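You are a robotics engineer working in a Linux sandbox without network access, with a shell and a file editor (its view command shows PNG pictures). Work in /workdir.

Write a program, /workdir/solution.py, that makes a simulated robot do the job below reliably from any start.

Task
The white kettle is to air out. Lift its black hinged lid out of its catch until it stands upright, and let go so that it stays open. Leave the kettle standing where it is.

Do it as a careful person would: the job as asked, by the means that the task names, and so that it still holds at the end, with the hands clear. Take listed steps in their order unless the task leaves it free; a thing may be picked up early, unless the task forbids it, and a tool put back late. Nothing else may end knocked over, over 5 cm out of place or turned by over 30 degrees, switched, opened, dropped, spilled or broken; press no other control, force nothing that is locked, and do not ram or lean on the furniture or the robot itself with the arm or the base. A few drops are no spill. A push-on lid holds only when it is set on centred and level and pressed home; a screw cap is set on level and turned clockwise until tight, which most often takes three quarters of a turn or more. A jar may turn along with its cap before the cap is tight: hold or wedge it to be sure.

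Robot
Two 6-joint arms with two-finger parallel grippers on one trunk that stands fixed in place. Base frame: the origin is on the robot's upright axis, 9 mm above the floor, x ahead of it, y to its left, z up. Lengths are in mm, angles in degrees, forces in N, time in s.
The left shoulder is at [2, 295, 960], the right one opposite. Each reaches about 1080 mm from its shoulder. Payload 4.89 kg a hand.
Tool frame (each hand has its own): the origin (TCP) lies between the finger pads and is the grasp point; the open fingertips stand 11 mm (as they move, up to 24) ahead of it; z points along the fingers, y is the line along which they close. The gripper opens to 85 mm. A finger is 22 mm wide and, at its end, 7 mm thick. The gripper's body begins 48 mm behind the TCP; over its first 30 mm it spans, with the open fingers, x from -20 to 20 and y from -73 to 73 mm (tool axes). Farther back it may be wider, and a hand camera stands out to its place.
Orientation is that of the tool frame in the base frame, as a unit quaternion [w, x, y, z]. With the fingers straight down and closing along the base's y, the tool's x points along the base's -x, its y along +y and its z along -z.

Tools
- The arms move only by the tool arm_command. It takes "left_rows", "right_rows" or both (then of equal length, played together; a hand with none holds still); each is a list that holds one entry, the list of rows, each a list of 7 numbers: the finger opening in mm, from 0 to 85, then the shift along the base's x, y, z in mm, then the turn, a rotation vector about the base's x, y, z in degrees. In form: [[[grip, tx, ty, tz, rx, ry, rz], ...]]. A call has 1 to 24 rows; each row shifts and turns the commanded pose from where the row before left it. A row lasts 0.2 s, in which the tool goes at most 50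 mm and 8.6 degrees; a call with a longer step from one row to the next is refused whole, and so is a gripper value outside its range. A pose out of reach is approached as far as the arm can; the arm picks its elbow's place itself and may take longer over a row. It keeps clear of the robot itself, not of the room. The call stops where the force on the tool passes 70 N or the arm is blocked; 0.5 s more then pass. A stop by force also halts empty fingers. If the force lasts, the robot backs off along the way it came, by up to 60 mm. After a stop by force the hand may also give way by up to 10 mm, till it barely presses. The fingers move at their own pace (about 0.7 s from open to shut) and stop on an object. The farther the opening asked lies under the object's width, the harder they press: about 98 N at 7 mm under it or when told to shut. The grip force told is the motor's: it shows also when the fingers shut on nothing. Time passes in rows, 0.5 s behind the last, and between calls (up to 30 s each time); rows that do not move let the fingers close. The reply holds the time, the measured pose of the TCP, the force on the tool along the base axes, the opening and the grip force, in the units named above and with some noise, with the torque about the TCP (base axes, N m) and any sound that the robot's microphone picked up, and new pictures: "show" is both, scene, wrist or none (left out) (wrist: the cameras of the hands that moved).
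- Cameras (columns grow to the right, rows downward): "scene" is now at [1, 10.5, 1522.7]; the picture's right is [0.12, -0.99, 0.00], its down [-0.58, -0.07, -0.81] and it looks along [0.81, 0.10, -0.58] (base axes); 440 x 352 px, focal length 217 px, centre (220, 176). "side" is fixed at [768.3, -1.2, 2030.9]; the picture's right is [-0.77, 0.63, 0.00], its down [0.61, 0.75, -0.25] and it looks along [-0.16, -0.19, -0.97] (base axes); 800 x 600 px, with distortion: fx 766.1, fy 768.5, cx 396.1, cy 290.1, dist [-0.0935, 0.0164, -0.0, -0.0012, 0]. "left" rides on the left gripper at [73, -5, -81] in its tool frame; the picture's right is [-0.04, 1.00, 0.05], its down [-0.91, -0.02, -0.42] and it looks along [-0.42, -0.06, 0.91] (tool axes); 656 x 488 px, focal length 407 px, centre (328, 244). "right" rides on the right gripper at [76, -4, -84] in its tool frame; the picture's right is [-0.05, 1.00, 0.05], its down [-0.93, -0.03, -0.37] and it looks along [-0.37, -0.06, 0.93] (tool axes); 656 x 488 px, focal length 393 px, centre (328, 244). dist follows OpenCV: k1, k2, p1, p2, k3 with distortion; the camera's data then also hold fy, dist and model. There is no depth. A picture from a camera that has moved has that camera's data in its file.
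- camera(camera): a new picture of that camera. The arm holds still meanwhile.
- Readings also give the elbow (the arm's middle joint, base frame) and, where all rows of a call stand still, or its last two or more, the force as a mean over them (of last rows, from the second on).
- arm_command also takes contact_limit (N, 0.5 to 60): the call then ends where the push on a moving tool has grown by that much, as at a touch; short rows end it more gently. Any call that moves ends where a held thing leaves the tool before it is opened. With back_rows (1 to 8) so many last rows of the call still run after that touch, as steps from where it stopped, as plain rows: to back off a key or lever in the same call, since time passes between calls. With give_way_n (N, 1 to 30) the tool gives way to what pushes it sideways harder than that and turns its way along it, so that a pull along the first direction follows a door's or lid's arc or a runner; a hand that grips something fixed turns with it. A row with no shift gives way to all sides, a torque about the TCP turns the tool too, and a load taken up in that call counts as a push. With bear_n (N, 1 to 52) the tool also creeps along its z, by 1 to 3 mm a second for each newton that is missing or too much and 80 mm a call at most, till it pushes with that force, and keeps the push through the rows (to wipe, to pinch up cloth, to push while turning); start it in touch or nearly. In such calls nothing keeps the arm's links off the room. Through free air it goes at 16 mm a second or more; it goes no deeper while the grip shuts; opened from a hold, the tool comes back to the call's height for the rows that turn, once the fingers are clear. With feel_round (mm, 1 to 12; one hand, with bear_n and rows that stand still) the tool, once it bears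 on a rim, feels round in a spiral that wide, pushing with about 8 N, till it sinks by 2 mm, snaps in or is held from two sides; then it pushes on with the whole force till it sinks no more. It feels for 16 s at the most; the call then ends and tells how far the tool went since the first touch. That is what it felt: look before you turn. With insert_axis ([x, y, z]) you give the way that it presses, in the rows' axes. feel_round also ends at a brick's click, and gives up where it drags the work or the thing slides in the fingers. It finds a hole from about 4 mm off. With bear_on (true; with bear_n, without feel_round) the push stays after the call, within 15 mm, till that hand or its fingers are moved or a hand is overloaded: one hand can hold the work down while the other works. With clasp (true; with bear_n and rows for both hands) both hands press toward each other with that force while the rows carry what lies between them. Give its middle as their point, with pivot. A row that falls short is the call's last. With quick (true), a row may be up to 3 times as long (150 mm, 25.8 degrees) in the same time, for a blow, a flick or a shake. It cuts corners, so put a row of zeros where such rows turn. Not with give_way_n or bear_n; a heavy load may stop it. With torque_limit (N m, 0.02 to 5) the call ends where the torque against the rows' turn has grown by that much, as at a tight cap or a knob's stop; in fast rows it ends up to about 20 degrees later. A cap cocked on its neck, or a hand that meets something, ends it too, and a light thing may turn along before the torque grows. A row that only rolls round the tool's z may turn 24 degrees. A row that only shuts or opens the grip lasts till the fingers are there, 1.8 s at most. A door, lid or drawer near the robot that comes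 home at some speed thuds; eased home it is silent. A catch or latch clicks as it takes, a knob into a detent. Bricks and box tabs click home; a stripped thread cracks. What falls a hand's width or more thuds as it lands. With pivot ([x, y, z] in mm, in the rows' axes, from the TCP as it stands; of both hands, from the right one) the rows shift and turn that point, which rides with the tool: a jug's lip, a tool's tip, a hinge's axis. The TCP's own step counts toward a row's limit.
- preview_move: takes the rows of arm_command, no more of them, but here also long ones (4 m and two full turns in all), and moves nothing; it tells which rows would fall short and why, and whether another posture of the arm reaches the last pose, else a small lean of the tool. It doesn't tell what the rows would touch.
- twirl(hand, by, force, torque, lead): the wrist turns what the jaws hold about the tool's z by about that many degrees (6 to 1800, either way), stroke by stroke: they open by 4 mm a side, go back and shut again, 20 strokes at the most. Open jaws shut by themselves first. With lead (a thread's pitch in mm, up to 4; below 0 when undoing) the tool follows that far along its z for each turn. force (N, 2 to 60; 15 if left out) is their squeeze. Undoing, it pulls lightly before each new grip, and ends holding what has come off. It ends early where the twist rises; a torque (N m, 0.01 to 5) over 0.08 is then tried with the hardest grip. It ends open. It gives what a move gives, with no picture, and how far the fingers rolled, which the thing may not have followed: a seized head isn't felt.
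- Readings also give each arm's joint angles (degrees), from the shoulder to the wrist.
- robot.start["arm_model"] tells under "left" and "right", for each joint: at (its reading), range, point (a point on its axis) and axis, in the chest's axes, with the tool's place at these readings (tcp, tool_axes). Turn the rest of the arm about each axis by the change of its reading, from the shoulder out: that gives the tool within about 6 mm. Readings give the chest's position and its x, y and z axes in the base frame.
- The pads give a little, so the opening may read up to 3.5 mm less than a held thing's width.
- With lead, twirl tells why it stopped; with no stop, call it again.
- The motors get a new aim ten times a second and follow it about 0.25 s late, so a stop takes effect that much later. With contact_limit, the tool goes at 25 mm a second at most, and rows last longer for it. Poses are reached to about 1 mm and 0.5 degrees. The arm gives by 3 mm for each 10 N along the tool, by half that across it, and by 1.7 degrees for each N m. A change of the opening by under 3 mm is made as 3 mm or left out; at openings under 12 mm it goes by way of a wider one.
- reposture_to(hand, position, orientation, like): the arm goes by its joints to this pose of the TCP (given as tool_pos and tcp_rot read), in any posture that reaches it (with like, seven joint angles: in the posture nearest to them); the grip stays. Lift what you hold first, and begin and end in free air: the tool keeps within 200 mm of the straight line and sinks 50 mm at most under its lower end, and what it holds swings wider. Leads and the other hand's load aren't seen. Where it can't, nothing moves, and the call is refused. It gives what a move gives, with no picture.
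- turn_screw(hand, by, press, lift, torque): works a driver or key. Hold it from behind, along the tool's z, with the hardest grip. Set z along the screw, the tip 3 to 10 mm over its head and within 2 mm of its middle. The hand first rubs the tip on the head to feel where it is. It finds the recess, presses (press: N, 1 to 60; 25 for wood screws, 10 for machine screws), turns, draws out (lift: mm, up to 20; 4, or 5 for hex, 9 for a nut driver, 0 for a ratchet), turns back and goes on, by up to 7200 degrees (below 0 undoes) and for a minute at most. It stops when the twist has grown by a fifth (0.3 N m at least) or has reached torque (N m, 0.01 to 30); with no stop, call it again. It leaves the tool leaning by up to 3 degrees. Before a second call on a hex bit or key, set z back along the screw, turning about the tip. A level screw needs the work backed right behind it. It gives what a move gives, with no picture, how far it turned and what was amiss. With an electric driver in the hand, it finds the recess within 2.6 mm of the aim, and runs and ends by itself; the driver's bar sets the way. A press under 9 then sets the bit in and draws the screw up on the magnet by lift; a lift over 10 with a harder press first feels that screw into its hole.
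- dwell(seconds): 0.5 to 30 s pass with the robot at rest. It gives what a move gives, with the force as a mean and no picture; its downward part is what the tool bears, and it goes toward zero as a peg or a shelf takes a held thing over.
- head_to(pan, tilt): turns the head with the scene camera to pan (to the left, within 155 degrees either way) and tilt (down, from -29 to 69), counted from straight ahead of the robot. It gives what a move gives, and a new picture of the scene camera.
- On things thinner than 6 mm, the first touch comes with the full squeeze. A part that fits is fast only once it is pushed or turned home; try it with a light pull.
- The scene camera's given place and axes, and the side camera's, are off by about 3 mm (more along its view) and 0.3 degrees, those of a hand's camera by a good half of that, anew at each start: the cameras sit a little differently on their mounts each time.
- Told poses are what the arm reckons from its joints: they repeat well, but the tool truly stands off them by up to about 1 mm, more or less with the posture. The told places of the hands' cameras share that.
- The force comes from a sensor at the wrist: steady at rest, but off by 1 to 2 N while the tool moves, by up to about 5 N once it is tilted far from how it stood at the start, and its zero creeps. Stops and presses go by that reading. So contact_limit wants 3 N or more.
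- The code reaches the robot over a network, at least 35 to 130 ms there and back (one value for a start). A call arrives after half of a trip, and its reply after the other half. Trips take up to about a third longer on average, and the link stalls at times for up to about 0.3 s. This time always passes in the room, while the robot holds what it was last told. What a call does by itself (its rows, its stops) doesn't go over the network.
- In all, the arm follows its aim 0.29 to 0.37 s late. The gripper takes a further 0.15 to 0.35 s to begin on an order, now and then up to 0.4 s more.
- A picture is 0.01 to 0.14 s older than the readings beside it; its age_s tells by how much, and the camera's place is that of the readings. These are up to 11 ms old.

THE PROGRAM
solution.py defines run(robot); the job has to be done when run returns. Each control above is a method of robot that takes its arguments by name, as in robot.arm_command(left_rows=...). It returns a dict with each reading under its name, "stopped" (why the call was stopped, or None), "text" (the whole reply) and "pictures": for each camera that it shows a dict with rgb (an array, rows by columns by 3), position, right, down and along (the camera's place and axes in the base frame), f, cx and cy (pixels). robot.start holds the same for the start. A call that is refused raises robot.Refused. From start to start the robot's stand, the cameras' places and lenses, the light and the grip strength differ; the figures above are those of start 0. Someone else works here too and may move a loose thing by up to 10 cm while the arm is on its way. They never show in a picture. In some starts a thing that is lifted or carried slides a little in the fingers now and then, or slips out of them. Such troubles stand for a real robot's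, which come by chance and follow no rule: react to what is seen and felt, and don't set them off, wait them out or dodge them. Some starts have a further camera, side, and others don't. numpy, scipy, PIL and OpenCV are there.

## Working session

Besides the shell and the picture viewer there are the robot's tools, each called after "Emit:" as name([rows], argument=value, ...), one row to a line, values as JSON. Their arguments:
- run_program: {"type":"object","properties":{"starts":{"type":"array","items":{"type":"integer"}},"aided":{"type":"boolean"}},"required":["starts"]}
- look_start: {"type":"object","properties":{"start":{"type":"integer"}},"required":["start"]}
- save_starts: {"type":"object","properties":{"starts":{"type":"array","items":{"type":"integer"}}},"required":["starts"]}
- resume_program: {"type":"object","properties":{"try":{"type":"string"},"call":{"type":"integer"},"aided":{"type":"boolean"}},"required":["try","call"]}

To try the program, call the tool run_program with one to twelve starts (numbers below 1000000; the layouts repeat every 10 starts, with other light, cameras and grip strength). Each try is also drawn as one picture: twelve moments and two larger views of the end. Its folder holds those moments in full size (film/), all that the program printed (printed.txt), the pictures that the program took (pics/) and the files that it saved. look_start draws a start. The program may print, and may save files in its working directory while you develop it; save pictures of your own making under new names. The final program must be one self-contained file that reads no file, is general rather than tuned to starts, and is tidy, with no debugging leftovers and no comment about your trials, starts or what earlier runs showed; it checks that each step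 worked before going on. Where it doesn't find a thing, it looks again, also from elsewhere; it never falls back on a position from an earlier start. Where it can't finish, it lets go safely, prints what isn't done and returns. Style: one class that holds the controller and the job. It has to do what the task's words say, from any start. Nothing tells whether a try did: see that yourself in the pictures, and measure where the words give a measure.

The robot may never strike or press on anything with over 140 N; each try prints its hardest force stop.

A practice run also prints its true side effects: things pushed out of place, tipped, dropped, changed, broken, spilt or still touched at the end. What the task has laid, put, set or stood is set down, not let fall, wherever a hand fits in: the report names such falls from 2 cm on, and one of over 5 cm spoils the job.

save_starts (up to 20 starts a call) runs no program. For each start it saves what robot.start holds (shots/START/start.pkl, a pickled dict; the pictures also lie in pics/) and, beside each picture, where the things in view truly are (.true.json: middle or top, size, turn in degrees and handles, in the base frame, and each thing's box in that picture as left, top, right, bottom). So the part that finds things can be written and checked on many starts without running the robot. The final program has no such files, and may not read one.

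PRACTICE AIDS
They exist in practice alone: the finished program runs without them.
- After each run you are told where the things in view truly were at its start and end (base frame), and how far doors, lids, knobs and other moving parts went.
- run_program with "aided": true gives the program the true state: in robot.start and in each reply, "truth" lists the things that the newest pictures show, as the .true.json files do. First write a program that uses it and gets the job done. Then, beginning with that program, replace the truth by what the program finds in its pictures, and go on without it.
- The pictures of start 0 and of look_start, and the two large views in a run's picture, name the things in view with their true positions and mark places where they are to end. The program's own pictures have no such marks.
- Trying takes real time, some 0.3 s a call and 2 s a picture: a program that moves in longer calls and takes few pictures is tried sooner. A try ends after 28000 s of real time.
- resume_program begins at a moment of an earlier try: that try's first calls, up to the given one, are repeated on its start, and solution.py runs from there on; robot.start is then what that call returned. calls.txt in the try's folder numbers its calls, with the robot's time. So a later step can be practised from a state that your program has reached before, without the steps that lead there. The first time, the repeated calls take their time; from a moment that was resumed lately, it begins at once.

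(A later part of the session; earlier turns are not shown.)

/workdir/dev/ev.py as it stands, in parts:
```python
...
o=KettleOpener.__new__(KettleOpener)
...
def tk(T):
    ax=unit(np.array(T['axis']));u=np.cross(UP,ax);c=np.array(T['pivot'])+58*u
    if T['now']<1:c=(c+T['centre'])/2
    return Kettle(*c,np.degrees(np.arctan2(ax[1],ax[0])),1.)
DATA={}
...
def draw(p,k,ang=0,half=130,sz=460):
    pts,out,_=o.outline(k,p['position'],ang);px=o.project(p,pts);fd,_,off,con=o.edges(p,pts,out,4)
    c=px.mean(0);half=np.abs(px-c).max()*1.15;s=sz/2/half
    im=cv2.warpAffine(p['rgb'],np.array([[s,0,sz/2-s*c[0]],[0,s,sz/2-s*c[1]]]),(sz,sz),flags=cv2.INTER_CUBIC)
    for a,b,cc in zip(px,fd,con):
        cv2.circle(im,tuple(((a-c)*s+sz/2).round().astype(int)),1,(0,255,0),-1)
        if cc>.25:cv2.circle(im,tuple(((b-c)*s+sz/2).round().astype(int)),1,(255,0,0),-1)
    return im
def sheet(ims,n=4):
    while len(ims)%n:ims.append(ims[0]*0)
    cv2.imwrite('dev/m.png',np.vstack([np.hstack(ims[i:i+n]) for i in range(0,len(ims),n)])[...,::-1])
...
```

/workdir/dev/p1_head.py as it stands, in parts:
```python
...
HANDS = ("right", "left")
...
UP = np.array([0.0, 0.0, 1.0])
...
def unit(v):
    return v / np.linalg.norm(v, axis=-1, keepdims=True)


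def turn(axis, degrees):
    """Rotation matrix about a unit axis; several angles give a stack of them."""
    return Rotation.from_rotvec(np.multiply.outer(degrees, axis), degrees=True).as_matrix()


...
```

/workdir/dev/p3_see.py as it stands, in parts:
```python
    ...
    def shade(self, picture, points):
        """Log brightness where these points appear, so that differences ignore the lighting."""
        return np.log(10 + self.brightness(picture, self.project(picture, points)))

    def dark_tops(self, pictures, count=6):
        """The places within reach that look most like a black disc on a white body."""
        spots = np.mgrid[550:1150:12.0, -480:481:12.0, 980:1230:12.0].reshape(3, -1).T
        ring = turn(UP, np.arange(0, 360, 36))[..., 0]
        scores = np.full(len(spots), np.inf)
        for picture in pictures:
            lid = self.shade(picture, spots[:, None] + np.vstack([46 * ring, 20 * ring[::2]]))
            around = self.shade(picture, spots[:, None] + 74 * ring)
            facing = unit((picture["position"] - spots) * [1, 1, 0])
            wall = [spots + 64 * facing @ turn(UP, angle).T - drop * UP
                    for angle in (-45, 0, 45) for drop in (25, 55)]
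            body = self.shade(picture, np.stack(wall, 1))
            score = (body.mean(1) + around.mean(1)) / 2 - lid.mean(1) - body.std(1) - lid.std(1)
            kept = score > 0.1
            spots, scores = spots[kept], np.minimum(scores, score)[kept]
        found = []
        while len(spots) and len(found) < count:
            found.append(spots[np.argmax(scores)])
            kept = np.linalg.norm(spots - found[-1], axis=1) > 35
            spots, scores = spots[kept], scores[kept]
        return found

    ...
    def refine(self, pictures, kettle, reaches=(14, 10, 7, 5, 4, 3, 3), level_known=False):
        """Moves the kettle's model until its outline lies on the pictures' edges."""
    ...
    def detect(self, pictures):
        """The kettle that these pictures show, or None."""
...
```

View /workdir/dev/m.png

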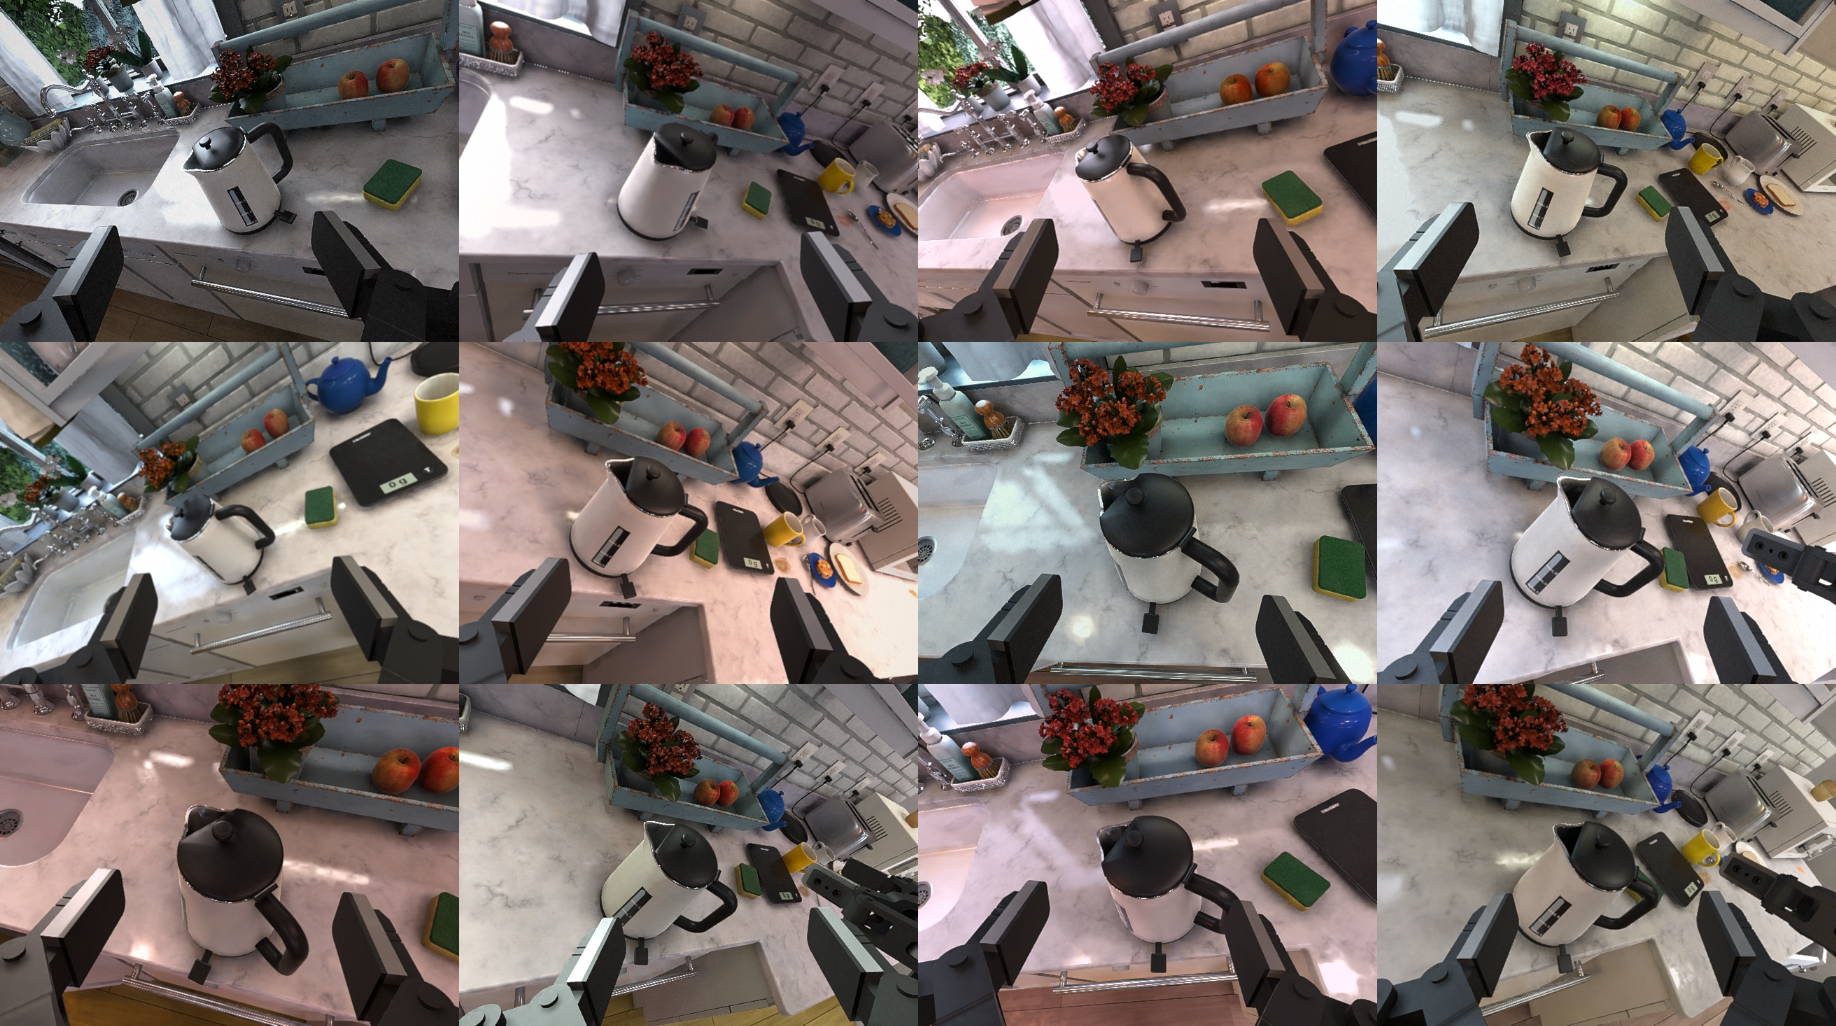

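```bash
cd /workdir; cat > dev/e3.py <<'E'
exec(open('dev/ev.py').read().split("if __name__")[0])
def tops(self,pictures,mode,count=8):
    spots = np.mgrid[550:1150:12.0, -480:481:12.0, 980:1230:12.0].reshape(3, -1).T
    ring = turn(UP, np.arange(0, 360, 36))[..., 0]
    scores = np.zeros(len(spots))
    for picture in pictures:
        lid = self.shade(picture, spots[:, None] + np.vstack([46 * ring, 20 * ring[::2]]))
        around = self.shade(picture, spots[:, None] + 74 * ring)
        facing = unit((picture["position"] - spots) * [1, 1, 0])
        wall = [spots + 64 * facing @ turn(UP, angle).T - drop * UP for angle in (-45, 0, 45) for drop in (25, 55)]
        body = self.shade(picture, np.stack(wall, 1))
        if mode==0: score=(np.median(body,1)+around.mean(1))/2-lid.mean(1)
        if mode==1: score=np.clip(around-lid[:,:10],-.5,.6).mean(1)+np.clip(body-np.median(lid,1)[:,None],-.5,1).mean(1)
        if mode==2: score=np.clip(around-lid[:,:10],-1,.5).mean(1)*2+np.clip(body-lid.mean(1)[:,None],-1,.8).mean(1)
        if mode==3: score=np.clip(np.hstack([around,body])[:,:,None]-lid[:,None],-1,.6).mean((1,2))
        kept = score > 0.1
        spots, scores = spots[kept], (scores+score)[kept]
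    found = []
    while len(spots) and len(found) < count:
        found.append((spots[np.argmax(scores)],scores.max()))
        kept = np.linalg.norm(spots - found[-1][0], axis=1) > 35
        spots, scores = spots[kept], scores[kept]
    return found
for n,D in DATA.items():
  for tag in('survey','near'):
    P=[D[tag,c][0] for c in HANDS];t=tk(D[tag,'right'][1]);print(n,tag,end='\t')
    for m in range(4):
        F=tops(o,P,m);d=np.array([np.linalg.norm(s-t[:3]) for s,_ in F]);i=np.argmax(d<35)
        oth=max([sc for (s,sc),dd in zip(F,d) if dd>70]+[0])
        print('| r%d d%3d %.2f/%.2f'%(i if d[i]<35 else 9,d[i],F[i][1],oth),end=' ')
    print()
E
python3 dev/e3.py
```

```text
006_start0 survey	| r0 d 18 2.21/1.70 | r0 d 18 3.02/2.78 | r0 d 18 3.35/3.06 | r0 d 18 1.12/0.87 
006_start0 near	| r0 d 10 2.30/1.80 | r0 d 18 2.87/2.80 | r0 d 18 3.26/3.18 | r0 d 18 1.06/0.95 
006_start3 survey	| r0 d 21 1.69/1.63 | r3 d  8 2.48/2.62 | r3 d 10 2.71/2.97 | r1 d 21 0.81/0.88 
006_start3 near	| r0 d 10 2.09/1.83 | r0 d  8 2.68/2.62 | r0 d 10 3.01/2.82 | r0 d 21 1.01/0.87 
006_start6 survey	| r7 d  2 1.39/1.62 | r3 d  2 2.33/2.49 | r0 d  2 2.87/2.68 | r0 d  2 0.86/0.82 
006_start6 near	| r0 d 16 2.15/2.08 | r0 d 23 2.98/2.77 | r0 d 23 3.25/3.01 | r0 d  9 1.08/0.84 
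006_start8 survey	| r0 d  6 2.27/1.84 | r0 d 12 2.93/2.56 | r0 d 12 3.24/2.87 | r0 d 12 1.10/0.89 
006_start8 near	| r0 d 22 2.28/1.85 | r0 d 12 2.88/2.69 | r0 d 12 3.20/3.06 | r0 d 12 1.09/0.86 
007_start1 survey	| r0 d 11 2.08/1.67 | r0 d 11 2.92/2.57 | r0 d 11 3.19/2.92 | r0 d 11 1.10/0.84 
007_start1 near	| r0 d 17 2.49/1.96 | r0 d 17 3.06/2.62 | r0 d 17 3.44/2.99 | r0 d 17 1.16/0.86 
007_start10 survey	| r0 d 24 2.01/1.68 | r0 d 29 2.92/2.63 | r0 d 29 3.22/3.10 | r0 d 24 1.05/0.86 
007_start10 near	| r0 d 11 2.18/1.80 | r1 d 18 2.78/2.85 | r1 d 18 3.15/3.18 | r0 d 19 1.04/0.88 
007_start12 survey	| r0 d 21 1.97/1.78 | r0 d 19 2.87/2.77 | r0 d 19 3.22/3.21 | r0 d 19 1.03/0.93 
007_start12 near	| r0 d 28 2.15/1.95 | r0 d 10 2.94/2.82 | r0 d 10 3.20/3.18 | r0 d 10 1.10/0.95 
007_start13 survey	| r0 d 12 1.71/1.56 | r0 d  8 2.52/2.43 | r1 d  8 2.76/2.83 | r0 d 10 0.88/0.85 
007_start13 near	| r0 d 12 2.22/1.74 | r1 d  8 2.64/2.66 | r0 d 10 3.02/2.96 | r0 d  8 1.03/0.86 
007_start17 survey	| r0 d 14 1.96/1.57 | r0 d  5 2.59/2.42 | r0 d 22 3.00/2.85 | r0 d 22 1.02/0.85 
007_start17 near	| r0 d 11 2.15/1.73 | r1 d 16 2.61/2.65 | r2 d 11 2.93/3.10 | r0 d 16 0.99/0.91 
007_start19 survey	| r1 d  9 1.86/1.99 | r1 d 19 2.70/2.72 | r2 d  8 2.86/3.07 | r1 d 19 0.94/1.00 
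007_start19 near	| r0 d  9 2.24/1.91 | r0 d  9 2.98/2.65 | r0 d  9 3.25/2.96 | r0 d  9 1.11/0.82 
007_start4 survey	| r1 d 13 1.65/1.74 | r2 d  7 2.38/2.48 | r0 d 11 2.71/2.66 | r0 d 27 0.87/0.84 
007_start4 near	| r0 d 13 2.17/1.75 | r0 d 14 2.88/2.54 | r0 d 17 3.10/3.01 | r0 d 14 1.01/0.85 
007_start5 survey	| r0 d 17 2.12/1.87 | r0 d 21 2.90/2.55 | r0 d 21 3.26/2.99 | r0 d  6 1.06/1.00 
007_start5 near	| r0 d 20 2.28/1.78 | r0 d 17 2.78/2.64 | r0 d 26 3.10/3.01 | r0 d  6 1.05/0.88 
```

```bash
cd /workdir; python3 - <<'E'
s=open('dev/p3_see.py').read()
a=s.index("    def dark_tops");b=s.index("        found = []")
s=s[:a]+'''    def dark_tops(self, pictures, count=8):
        """The places within reach that look most like a black disc on a white body."""
        spots = np.mgrid[550:1150:12.0, -480:481:12.0, 980:1230:12.0].reshape(3, -1).T
        ring = turn(UP, np.arange(0, 360, 36))[..., 0]
        scores = np.zeros(len(spots))
        for picture in pictures:
            facing = unit((picture["position"] - spots) * [1, 1, 0])
            wall = np.stack([spots + 64 * facing @ turn(UP, angle).T - drop * UP
                             for angle in (-45, 0, 45) for drop in (25, 55)], 1)
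            light = self.shade(picture, np.hstack([wall, spots[:, None] + 74 * ring]))
            dark = self.shade(picture, spots[:, None] + np.vstack([46 * ring, 20 * ring[::2]]))
            score = np.clip(light[:, :, None] - dark[:, None], -1, 0.6).mean((1, 2))
            spots, scores = spots[score > 0.1], (scores + score)[score > 0.1]
'''+s[b:]
open('dev/p3_see.py','w').write(s)
E
python3 dev/ev.py
cat > dev/e4.py <<'E'
exec(open('dev/ev.py').read().split("if __name__")[0])
E=[];H=[];ims=[]
for n,D in DATA.items():
    P=[D['near',c][0] for c in HANDS];t=tk(D['near','right'][1]);K=turn(UP,t.yaw)
    k=o.detect(P);e=np.array(k)-t;e[:3]=e[:3]@K
    row=[e]
    for p in P+[D['held','right'][0],D['knob','right'][0]]:
        k2=o.refine([p],k._replace(z=t.z,scale=1.),level_known=True);e=np.array(k2)-t;e[:3]=e[:3]@K;row.append(e[[0,1,3]])
    print(n,*row,np.array(tk(D['held','right'][1]))-t);E.append(np.concatenate(row))
    if len(ims)<12:ims+=[draw(p,t) for p in P+[D['held','right'][0],D['knob','right'][0]]]
print(np.mean(E,0),np.std(E,0),sep='\n')
print(D['near','right'][1])
sheet(ims)
E
python3 dev/e4.py
```

```text
006_start0 survey [18, 249] [ 5.13  1.48 -1.37  0.71  0.01] [0.83 0.92] 0.7s | near [18, 263] [ 3.75  0.92 -0.28  0.44  0.01] [0.81 0.85] 0.5s | 
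006_start3 survey [170, 21] [-3.08  4.59  5.32  0.79  0.  ] [0.7  0.94] 0.7s | near [21, 17] [-0.28  4.91  3.84  0.37  0.  ] [0.9  0.77] 0.6s | 
006_start6 survey [2, 127] [ 2.2   2.35  1.99 -0.35  0.  ] [0.46 0.68] 1.4s | near [9, 52] [0.65 3.96 1.58 0.23 0.01] [0.73 0.7 ] 0.6s | 
006_start8 survey [12, 44] [-1.65  2.74  2.    0.96  0.01] [0.74 0.8 ] 0.6s | near [12, 46] [-1.91  4.87  2.77  0.54  0.01] [0.86 0.73] 0.6s | 
007_start1 survey [11, 49] [-1.65  1.52  1.32  0.78  0.  ] [0.79 0.85] 0.6s | near [17, 22] [-2.34  3.52  3.24  0.35  0.01] [0.86 0.87] 0.6s | 
007_start10 survey [24, 12] [ 1.93  2.32 -3.4   1.37  0.  ] [0.72 0.63] 0.6s | near [19, 263] [ 4.59  2.34 -4.56  0.63  0.02] [0.82 0.71] 0.5s | 
007_start12 survey [19, 290] [2.93 3.09 0.31 0.81 0.01] [0.68 0.82] 0.6s | near [10, 265] [3.09 2.77 0.51 0.25 0.01] [0.84 0.8 ] 0.6s | 
007_start13 survey [10, 150] [-2.28 -0.03  3.43  0.51  0.  ] [0.73 0.91] 0.6s | near [8, 192] [-1.01  0.58  2.95  0.38  0.01] [0.86 0.93] 0.5s | 
007_start17 survey [22, 14] [-0.3   0.36 -0.89  1.4   0.01] [0.65 0.87] 0.6s | near [16, 250] [ 3.34  1.97 -0.91  0.59  0.02] [0.8  0.72] 0.5s | 
007_start19 survey [409, 19] [-1.12  2.11  2.4   0.76  0.  ] [0.73 0.87] 0.7s | near [9, 43] [0.   2.78 0.11 0.57 0.01] [0.87 0.78] 0.5s | 
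007_start4 survey [27, 230] [ 2.15  0.9  -0.62  1.31  0.01] [0.62 0.85] 0.6s | near [14, 23] [ 3.33  1.05 -1.77  0.78  0.02] [0.71 0.69] 0.5s | 
007_start5 survey [6, 376] [ 2.45  5.94 -3.28  1.75  0.  ] [0.69 0.83] 0.5s | near [6, 278] [ 3.33  3.71 -4.75  0.72  0.02] [0.85 0.73] 0.5s | 
006_start0 [ 2.03  3.29 -0.28  0.44  0.01] [1.75 1.9  0.48] [1.94 3.82 0.01] [1.7  1.93 0.51] [  0.85   6.28 -75.87] [0. 0. 0. 0. 0.]
006_start3 [-3.12  3.8   3.84  0.37  0.  ] [-2.02  5.    0.71] [ 0.87  0.18 -0.12] [-1.99  5.03  0.75] [-1.06  5.91  3.47] [0. 0. 0. 0. 0.]
006_start6 [2.86 2.81 1.58 0.23 0.01] [3.   1.08 0.43] [1.49 5.66 0.25] [2.78 0.88 0.54] [17.69 -9.37 16.83] [0. 0. 0. 0. 0.]
006_start8 [0.42 5.21 2.77 0.54 0.01] [1.66 3.03 0.61] [0.74 3.51 0.5 ] [1.24 3.1  0.52] [0.96 4.49 0.27] [0. 0. 0. 0. 0.]
007_start1 [-1.86  3.79  3.24  0.35  0.01] [-0.05  2.82  0.16] [-0.02  1.6   0.11] [-0.33  2.52  0.31] [ 2.04  3.52 -0.67] [0. 0. 0. 0. 0.]
007_start10 [ 1.63  4.89 -4.56  0.63  0.02] [0.94 3.33 0.37] [-4.32  3.16  0.31] [0.72 2.86 0.52] [ 2.55  2.81 -0.08] [0. 0. 0. 0. 0.]
007_start12 [2.83 3.04 0.51 0.25 0.01] [2.78 1.71 0.26] [ 2.94  3.83 -0.08] [2.87 1.93 0.23] [ 3.04  3.52 -0.63] [0. 0. 0. 0. 0.]
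007_start13 [-1.16 -0.13  2.95  0.38  0.01] [-0.5  -0.17  0.61] [ 2.11 -2.18  0.13] [-0.63 -0.36  0.49] [0.78 2.92 0.59] [0. 0. 0. 0. 0.]
007_start17 [ 1.37  3.63 -0.91  0.59  0.02] [1.11 2.25 0.63] [-1.83 -0.98  0.55] [0.88 2.17 0.71] [2.39 3.16 6.47] [0. 0. 0. 0. 0.]
007_start19 [-0.27  2.77  0.11  0.57  0.01] [-0.66  1.68  0.58] [0.53 3.63 0.16] [-0.9   1.58  0.49] [-0.35  2.57 -0.3 ] [0. 0. 0. 0. 0.]
007_start4 [ 2.82  2.06 -1.77  0.78  0.02] [1.88 1.2  0.98] [-1.16  2.65  0.08] [2.22 1.51 0.95] [ 8.08  5.13 -3.03] [0. 0. 0. 0. 0.]
007_start5 [ 1.08  4.87 -4.75  0.72  0.02] [-0.63  3.    0.74] [-4.41  7.85 -0.28] [-0.86  3.09  0.76] [ 0.08  3.1  -0.17] [0. 0. 0. 0. 0.]
[ 0.72  3.34  0.23  0.49  0.01  0.77  2.24  0.55 -0.09  2.73  0.13  0.64  2.19  0.57  3.09  2.84 -4.43]
[ 1.88  1.39  2.76  0.17  0.01  1.48  1.27  0.21  2.3   2.65  0.23  1.52  1.27  0.19  4.94  3.87 22.11]
{'name': 'kettle lid', 'centre': [898.0, 42.0, 1115.0], 'handles': [[906.0, 57.0, 1139.0]], 'moves': 'turns', 'axis': [0.87, -0.49, 0.0], 'pivot': [869.0, -8.0, 1115.0], 'now': -0.0, 'shut_open': [0.0, 82.0]}
```

View /workdir/dev/m.png

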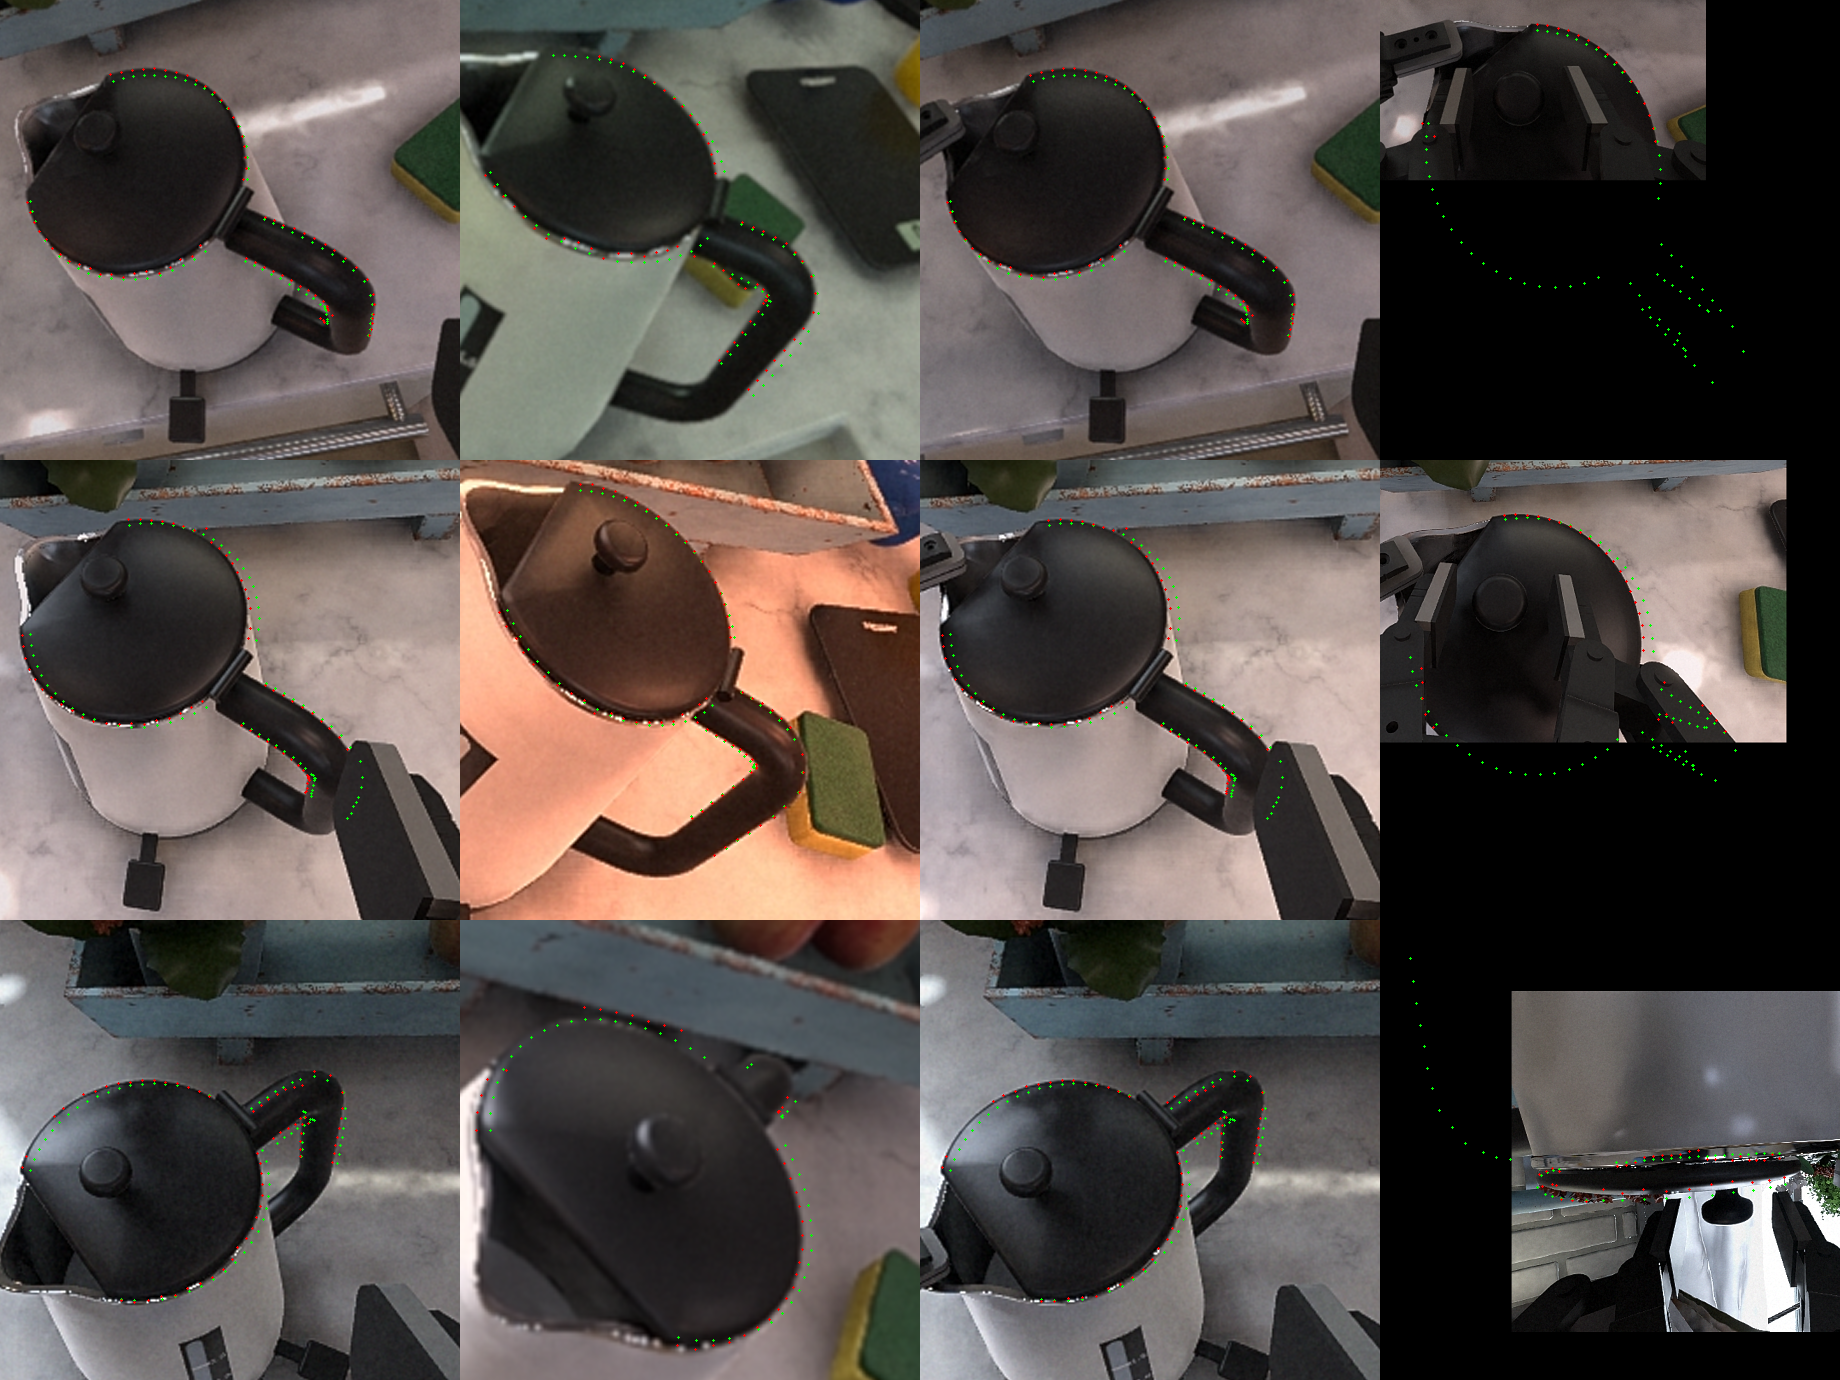

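```bash
cd /workdir; for d in runs/006* runs/007*; do echo $d; cut -c1-260 $d/printed.txt; done; cut -c1-220 runs/009_start13/printed.txt runs/010_start1/printed.txt
```

```text
runs/006_start0
right 50 40 True left -20 10 False
touch [ 0.8  0.1 -0.6] 2 [ 0.5  0.3 -0.8] [ 7.2 -2.  19.4]
at knob True [0.3 0.1 0. ] [-0.   0.3  0.4] 23.2 94.1 [-2.5 -0.7 -0. ] [ 5.9 -1.4 19.4]
1.5:0.7/4/2 3:0.1/8/1 4.5:0.2/8/1 6:0.2/8/1 7.5:0.0/8/1 9:0.1/8/1 10.5:0.1/8/1 12:0.1/8/0 13.5:0.0/8/1 15:0.0/8/1 20:0.0/9/1 45:0.0/9/1 74:-0.0/6/1 75.5:-0.1/6/1 77:-0.1/6/1 78.5:-0.1/6/1 80:-0.1/7/1 81.5:0.0/6/1 83:0.3/21/2 84.5:0.7/26/2 now 82.0 [-2.6 -1.4  
end 76.1 [-5.4 -3.6  0.  -0.8  0. ]
runs/006_start3
right 26 40 True left -24 10 False
touch [-0.3  1.  -0.1] 2 [-0.7  1.2 -0.2] [ 4.  -0.3 19.1]
at knob True [-0.1 -0.2 -0.8] [-0.3 -0.   0.4] 23.5 63.2 [1.4 0.6 1.1] [ 3.9 -0.6 19.2]
1.5:0.6/6/2 3:-0.0/2/1 4.5:-0.1/3/1 6:-0.0/2/1 7.5:0.1/4/1 9:0.0/4/1 10.5:0.1/2/1 12:0.1/3/1 13.5:0.1/3/1 15:0.1/3/1 20:0.2/5/1 45:0.4/5/1 74:0.4/7/1 75.5:0.5/7/1 77:0.4/7/0 78.5:0.4/7/0 80:0.4/7/0 81.5:0.4/7/0 83:1.3/10/2 now 82.0 [-1.  0.  0.  0.  0.]
end 81.8 [-1.4  0.3  0.   0.5  0. ]
runs/006_start6
right -11 20 False left -91 10 False
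touch [-0.1  0.4 -1.3] 2 [-0.4  0.5 -1.4] [ 4.5  2.1 21.2]
at knob True [-0.6 -0.5  0.8] [-0.3 -0.1  0. ] 23.7 49.4 [ 1.1 -1.6  0.4] [ 3.8  2.2 21.6]
1.5:0.2/3/1 3:0.1/3/1 4.5:0.1/3/1 6:0.1/4/1 7.5:0.2/4/1 9:0.1/4/1 10.5:0.1/4/1 12:0.2/4/1 13.5:0.2/4/1 15:0.1/4/1 20:0.0/4/1 45:0.2/3/1 74:0.2/3/0 75.5:0.2/3/0 77:0.2/2/1 78.5:0.1/2/1 80:0.2/4/0 81.5:0.3/3/1 83:0.2/3/0 84.5:0.9/5/2 now 82.0 [-0.7 -0.5  0.   0.
end 82.0 [-0.7 -0.5  0.   0.8  0. ]
runs/006_start8
right -31 40 True left -81 10 False
touch [-0.2  0.3 -0.3] 2 [-0.6  0.3 -0.5] [ 5.9 -1.  21.7]
at knob True [-0.6  0.4 -0.8] [0.  0.6 0. ] 23.0 85.9 [-1.4 -0.1  0.1] [ 4.7 -0.7 21.8]
1.5:0.9/4/3 3:1.4/7/5 4.5:1.6/9/7 6:0.1/7/2 7.5:0.2/7/2 9:0.2/8/2 10.5:0.1/7/2 12:0.2/8/2 13.5:0.2/6/3 15:0.1/6/2 20:0.1/6/2 45:0.0/4/1 74:0.1/4/2 75.5:0.1/4/1 77:0.1/5/2 78.5:0.2/6/1 80:0.2/5/2 81.5:0.2/7/1 83:0.4/7/2 84.5:1.4/8/4 now 82.0 [-0.7 -0.3  0.   0.
end 81.9 [-0.7 -0.3  0.   0.8  0. ]
runs/007_start1
right -12 30 True left -62 10 False
touch [-0.3 -0.2  0.8] 2 [-0.5 -0.1  0.6] [ 3.1 -0.7 21.3]
at knob True [ 0.4 -0.4 -0.3] [-0.9 -1.1  0.3] 23.7 39.3 [-1.2 -0.7  0.8] [ 3.3 -0.8 21.4]
2:0.4/4/2 4:0.6/7/5 6:0.8/11/7 8:1.1/16/9 12:1.4/20/13 45:-0.1/4/0 74:-0.1/5/1 80:-0.1/5/1 81.5:-0.1/5/2 83:-0.1/5/2 84.5:-0.2/4/2 86:-0.1/5/2 87.5:0.1/4/2 89:0.4/7/3 90.5:0.7/12/4 now 82.0 [ 0.4 -4.1  0.   0.6  0. ]
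released 82.0 end 81.9 [ 1.4 -3.1  0.   0.6  0. ]
runs/007_start10
right 15 30 True left -20 10 False
touch [0.7 0.1 0.3] 3 [0.3 0.3 0.2] [ 5.  -2.2 21.6]
at knob True [ 0.3 -0.9 -0.5] [0.1 0.6 0.1] 23.2 46.6 [-1.2 -0.2  0.5] [ 4.8 -2.  21.7]
2:-0.2/1/1 4:0.1/2/0 6:-0.0/1/1 8:0.1/2/0 12:0.1/1/1 45:0.4/2/0 74:0.3/5/0 80:0.3/3/0 81.5:0.4/4/0 83:0.8/5/1 84.5:2.0/10/3 now 82.0 [-0.3  0.3  0.   0.4  0. ]
released 81.7 end 81.7 [-0.3  0.3  0.   0.4  0. ]
runs/007_start12
right -5 30 True left -60 10 False
touch [0.3 0.3 1. ] 2 [0.1 0.5 0.9] [ 5.8 -1.5 19.3]
at knob True [0.4 0.1 0.6] [-0.5  0.2 -0.1] 23.2 47.8 [ 0.1  0.2 -0.1] [ 5.3 -1.3 19.4]
2:1.2/5/2 4:0.0/2/1 6:0.1/2/1 8:0.0/2/1 12:0.1/4/1 45:0.2/4/1 74:0.3/4/1 80:0.3/5/1 81.5:0.2/6/1 83:0.4/6/1 84.5:1.8/7/2 now 82.0 [0. 0. 0. 0. 0.]
released 81.9 end 81.9 [0. 0. 0. 0. 0.]
runs/007_start13
right 16 30 True left -24 10 False
touch [0.2 0.3 0.9] 2 [-0.2  0.4  0.8] [ 7.7 -1.1 19.2]
at knob True [ 0.3 -0.6  0.6] [ 0.2  0.  -0.4] 22.8 75.0 [0.6 0.2 0.1] [ 3.8 -0.9 18.4]
2:1.1/5/3 4:1.3/9/5 6:1.3/12/7 8:1.2/14/9 12:1.5/20/13 45:-0.0/1/14 stopped in row 7 (right hand): the held thing left the tool; the commanded pose is now the measured one now -0.0 [ -2.8 -84.2   0.   -9.3   0. ]
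released -0.0 end -0.0 [ -2.8 -84.2   0.   -9.3   0. ]
runs/007_start17
right 24 20 True left -11 10 False
touch [-0.9 -0.   0.3] 2 [-1.2  0.1  0.1] [ 6.3  0.1 20.3]
at knob True [ 0.2  0.1 -0.3] [-0.6  0.5  0. ] 23.2 65.8 [-2.2 -2.2  0.3] [ 5.9  0.1 20.4]
2:0.2/4/1 4:0.2/2/1 6:0.1/2/0 8:0.1/1/1 12:0.1/2/1 45:0.0/3/1 74:0.0/2/1 80:-0.0/1/1 81.5:-0.0/1/1 83:-0.0/2/1 84.5:1.2/9/2 now 82.0 [ 0.6 -0.7  0.   0.4  0. ]
released 82.0 end 82.0 [ 0.6 -0.7  0.   0.4  0. ]
runs/007_start19
right 1 30 True left -44 10 False
touch [-0.2  0.1  1.3] 2 [-0.5  0.2  1.2] [ 5.3 -0.6 19.7]
at knob True [-0.   0.3 -0.4] [-0.   0.2  0.3] 22.8 80.4 [1.  0.3 0. ] [ 5.6 -0.6 22.1]
2:-0.1/2/1 4:0.1/2/1 6:0.2/2/1 8:0.1/1/1 12:0.1/2/1 45:0.3/4/1 74:0.4/3/1 80:0.3/4/1 81.5:0.4/4/1 83:0.9/6/2 84.5:2.0/10/3 now 82.0 [0. 0. 0. 0. 0.]
released 81.9 end 81.9 [0. 0. 0. 0. 0.]
runs/007_start4
right 14 20 True left -21 10 False
touch [0.3 0.2 0.8] 2 [-0.   0.2  0.6] [ 5.7 -0.2 19.8]
at knob True [ 1.2  0.7 -0.2] [-0.  -0.4  0.7] 23.2 88.8 [-1.  -3.8 -0. ] [ 5.5 -0.1 19.6]
2:1.0/4/2 4:-0.1/7/1 6:-0.0/6/1 8:0.0/7/1 12:0.0/6/1 45:-0.1/6/1 74:-0.2/5/1 80:-0.1/4/1 81.5:-0.1/4/1 83:-0.0/4/1 84.5:0.8/3/1 now 82.0 [-0.5  0.2  0.   0.5  0. ]
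released 81.8 end 81.8 [-0.5  0.2  0.   0.5  0. ]
runs/007_start5
right 14 30 True left -26 10 False
touch [ 0.2  0.3 -0.4] 2 [-0.1  0.3 -0.5] [ 6.4 -1.  21.4]
at knob True [ 0.3 -0.4 -0.5] [-0.7 -0.1  0. ] 23.1 40.1 [ 0.6  0.7 -0.1] [ 5.9 -1.1 21.5]
2:0.5/4/4 4:0.0/4/1 6:-0.1/3/1 8:-0.1/4/1 12:0.0/4/1 45:0.0/4/1 74:-0.1/3/1 80:-0.1/3/1 81.5:-0.1/3/1 83:0.8/9/2 now 82.0 [0. 0. 0. 0. 0.]
released 81.9 end 81.9 [0. 0. 0. 0. 0.]
3.0 pos [ 0.3 -0.  -0.6] rot 1.6 F [ 1.8  6.7 -3. ] M1.09 22.8 78.2 L [ 1.7  1.3 25.2] 0.1 [-0.8 -0.6  0. ]
6.0 pos [ 0.3 -0.3 -0.4] rot 2.3 F [ -0.3   7.8 -10.1] M1.56 22.8 79.0 L [-0.5 -0.2 25.1] 0.1 [-0.8 -0.6  0. ]
9.0 pos [ 0.3 -0.6 -0.3] rot 3.3 F [ -0.9   6.2 -15. ] M1.80 22.8 78.6 L [ 1.   0.7 30.7] 0.1 [-0.8 -0.6  0. ]
12.0 pos [ 0.1 -1.7 -0.1] rot 4.3 F [ -1.2   6.4 -19.8] M2.05 22.8 78.0 L [ 2.1  0.  36.8] 0.1 [-0.8 -0.6  0. ]
15.0 pos [ 0.1 -2.6  0.2] rot 5.5 F [ -1.5   7.  -24.9] M2.31 22.8 78.5 L [ 1.5 -0.4 42.2] 0.1 [-1. -2.  0.]
18.0 pos [ 0.1 -3.1  0.4] rot 6.0 F [ -2.8   8.5 -29.4] M2.62 22.8 78.6 L [ 2.8 -1.5 48. ] 0.2 [-1. -2.  0.]
21.0 pos [  0.1 -11.1  20.7] rot 8.7 F [-1.5 -4.7 -8. ] M0.16 23.3 78.5 L [ 4.3  3.  51.2] 15.0 [-0.2 -1.4  1. ]
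21.0 pos [  0.2 -19.8  26. ] rot 19.7 F [ 1.2 -5.9  3.4] M0.01 22.8 78.8 L [ 5.1  0.7 51.8] 21.8 [-0.5 -2.8  0. ]
21.0 pos [ -0.2 -19.6  26.1] rot 20.0 F [-0.2 -5.   4.5] M0.01 22.8 78.6 L [-6.3 -2.2 19.6] 22.0 [-1. -2.  0.]
50 pos [ -0.4 -54.   44. ] rot 48.7 F [ 0.4 -7.6  4.2] M-0.01 22.8 78.5 L [-5.7 -1.4 19.4] 50.2 [-0.6 -2.   0. ]
72 pos [ -1.  -84.2  45.4] rot 70.9 F [-0.8 -9.3  4. ] M-0.00 22.8 79.3 L [-5.1 -0.8 19.6] 72.2 [-1.2 -1.2  1. ]
78 pos [ -0.4 -92.2  44. ] rot 77.2 F [-1.4 -9.2  3.3] M0.02 22.8 78.8 L [-4.6 -0.1 19.7] 78.6 [-0.3 -0.6  1. ]
81 pos [ -0.6 -96.4  42.6] rot 80.1 F [-1.1 -8.8  3.5] M0.01 22.8 78.5 L [-4.9 -0.7 19.7] 81.3 [-1.2 -1.2  1. ]
3.0 pos [-0.6 -0.5  0.6] rot 2.4 F [-1.   2.1 -6.7] M0.93 23.2 44.8 L [ 2.7 -0.8 25.2] 0.1 [0. 0. 0.]
6.0 pos [-0.5 -0.7  0.9] rot 3.6 F [ -1.6   3.9 -12.8] M1.27 23.2 44.8 L [ 2.9 -0.9 27.5] 0.1 [0. 0. 0.]
9.0 pos [-0.4 -1.1  1.1] rot 4.9 F [ -1.8   6.5 -17.8] M1.74 23.2 45.2 L [ 1.4 -1.  35.3] 0.1 [0. 0. 0.]
12.0 pos [-0.3 -2.2  1.7] rot 5.9 F [ -2.5   6.6 -23.8] M1.94 23.7 44.8 L [ 2.6 -3.  39.3] 0.2 [ 0.9 -1.1  0. ]
15.0 pos [-0.6 -8.8 19.4] rot 6.9 F [-0.2 -1.6 -4.4] M0.43 23.7 44.7 L [ 3.9 -2.1 46.4] 13.2 [ 0.9 -1.1  0. ]
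15.0 pos [ -0.4 -13.1  22. ] rot 14.6 F [ 3.9 -2.1  2. ] M0.27 23.7 45.1 L [ 4.4 -3.1 46.1] 16.0 [ 0.9 -1.1  0. ]
15.0 pos [ -0.4 -12.9  21.8] rot 14.6 F [ 2.6 -2.1  2. ] M0.23 23.2 44.7 L [-4.4  0.9 19.6] 15.9 [ 0.9 -1.1  0. ]
50 pos [ -0.7 -53.   47.5] rot 49.9 F [3.3 0.6 1.4] M0.22 23.2 44.7 L [-4.3  0.8 19.6] 48.4 [ 0.9 -1.1  0. ]
72 pos [ -0.7 -84.5  50.8] rot 72.0 F [2.8 1.1 2.1] M0.13 23.2 44.7 L [-4.2  0.9 19.5] 70.1 [ 0.9 -1.1  0. ]
78 pos [ -0.7 -93.1  49.7] rot 77.9 F [1.9 1.3 1.6] M0.04 23.2 44.8 L [-4.   0.8 19.5] 75.9 [ 0.9 -1.1  0. ]
81 pos [ -0.6 -97.7  48.8] rot 81.1 F [2.5 1.8 3.3] M0.08 23.2 44.8 L [-3.7  0.5 19.5] 79.0 [ 0.9 -1.1  0. ]
```

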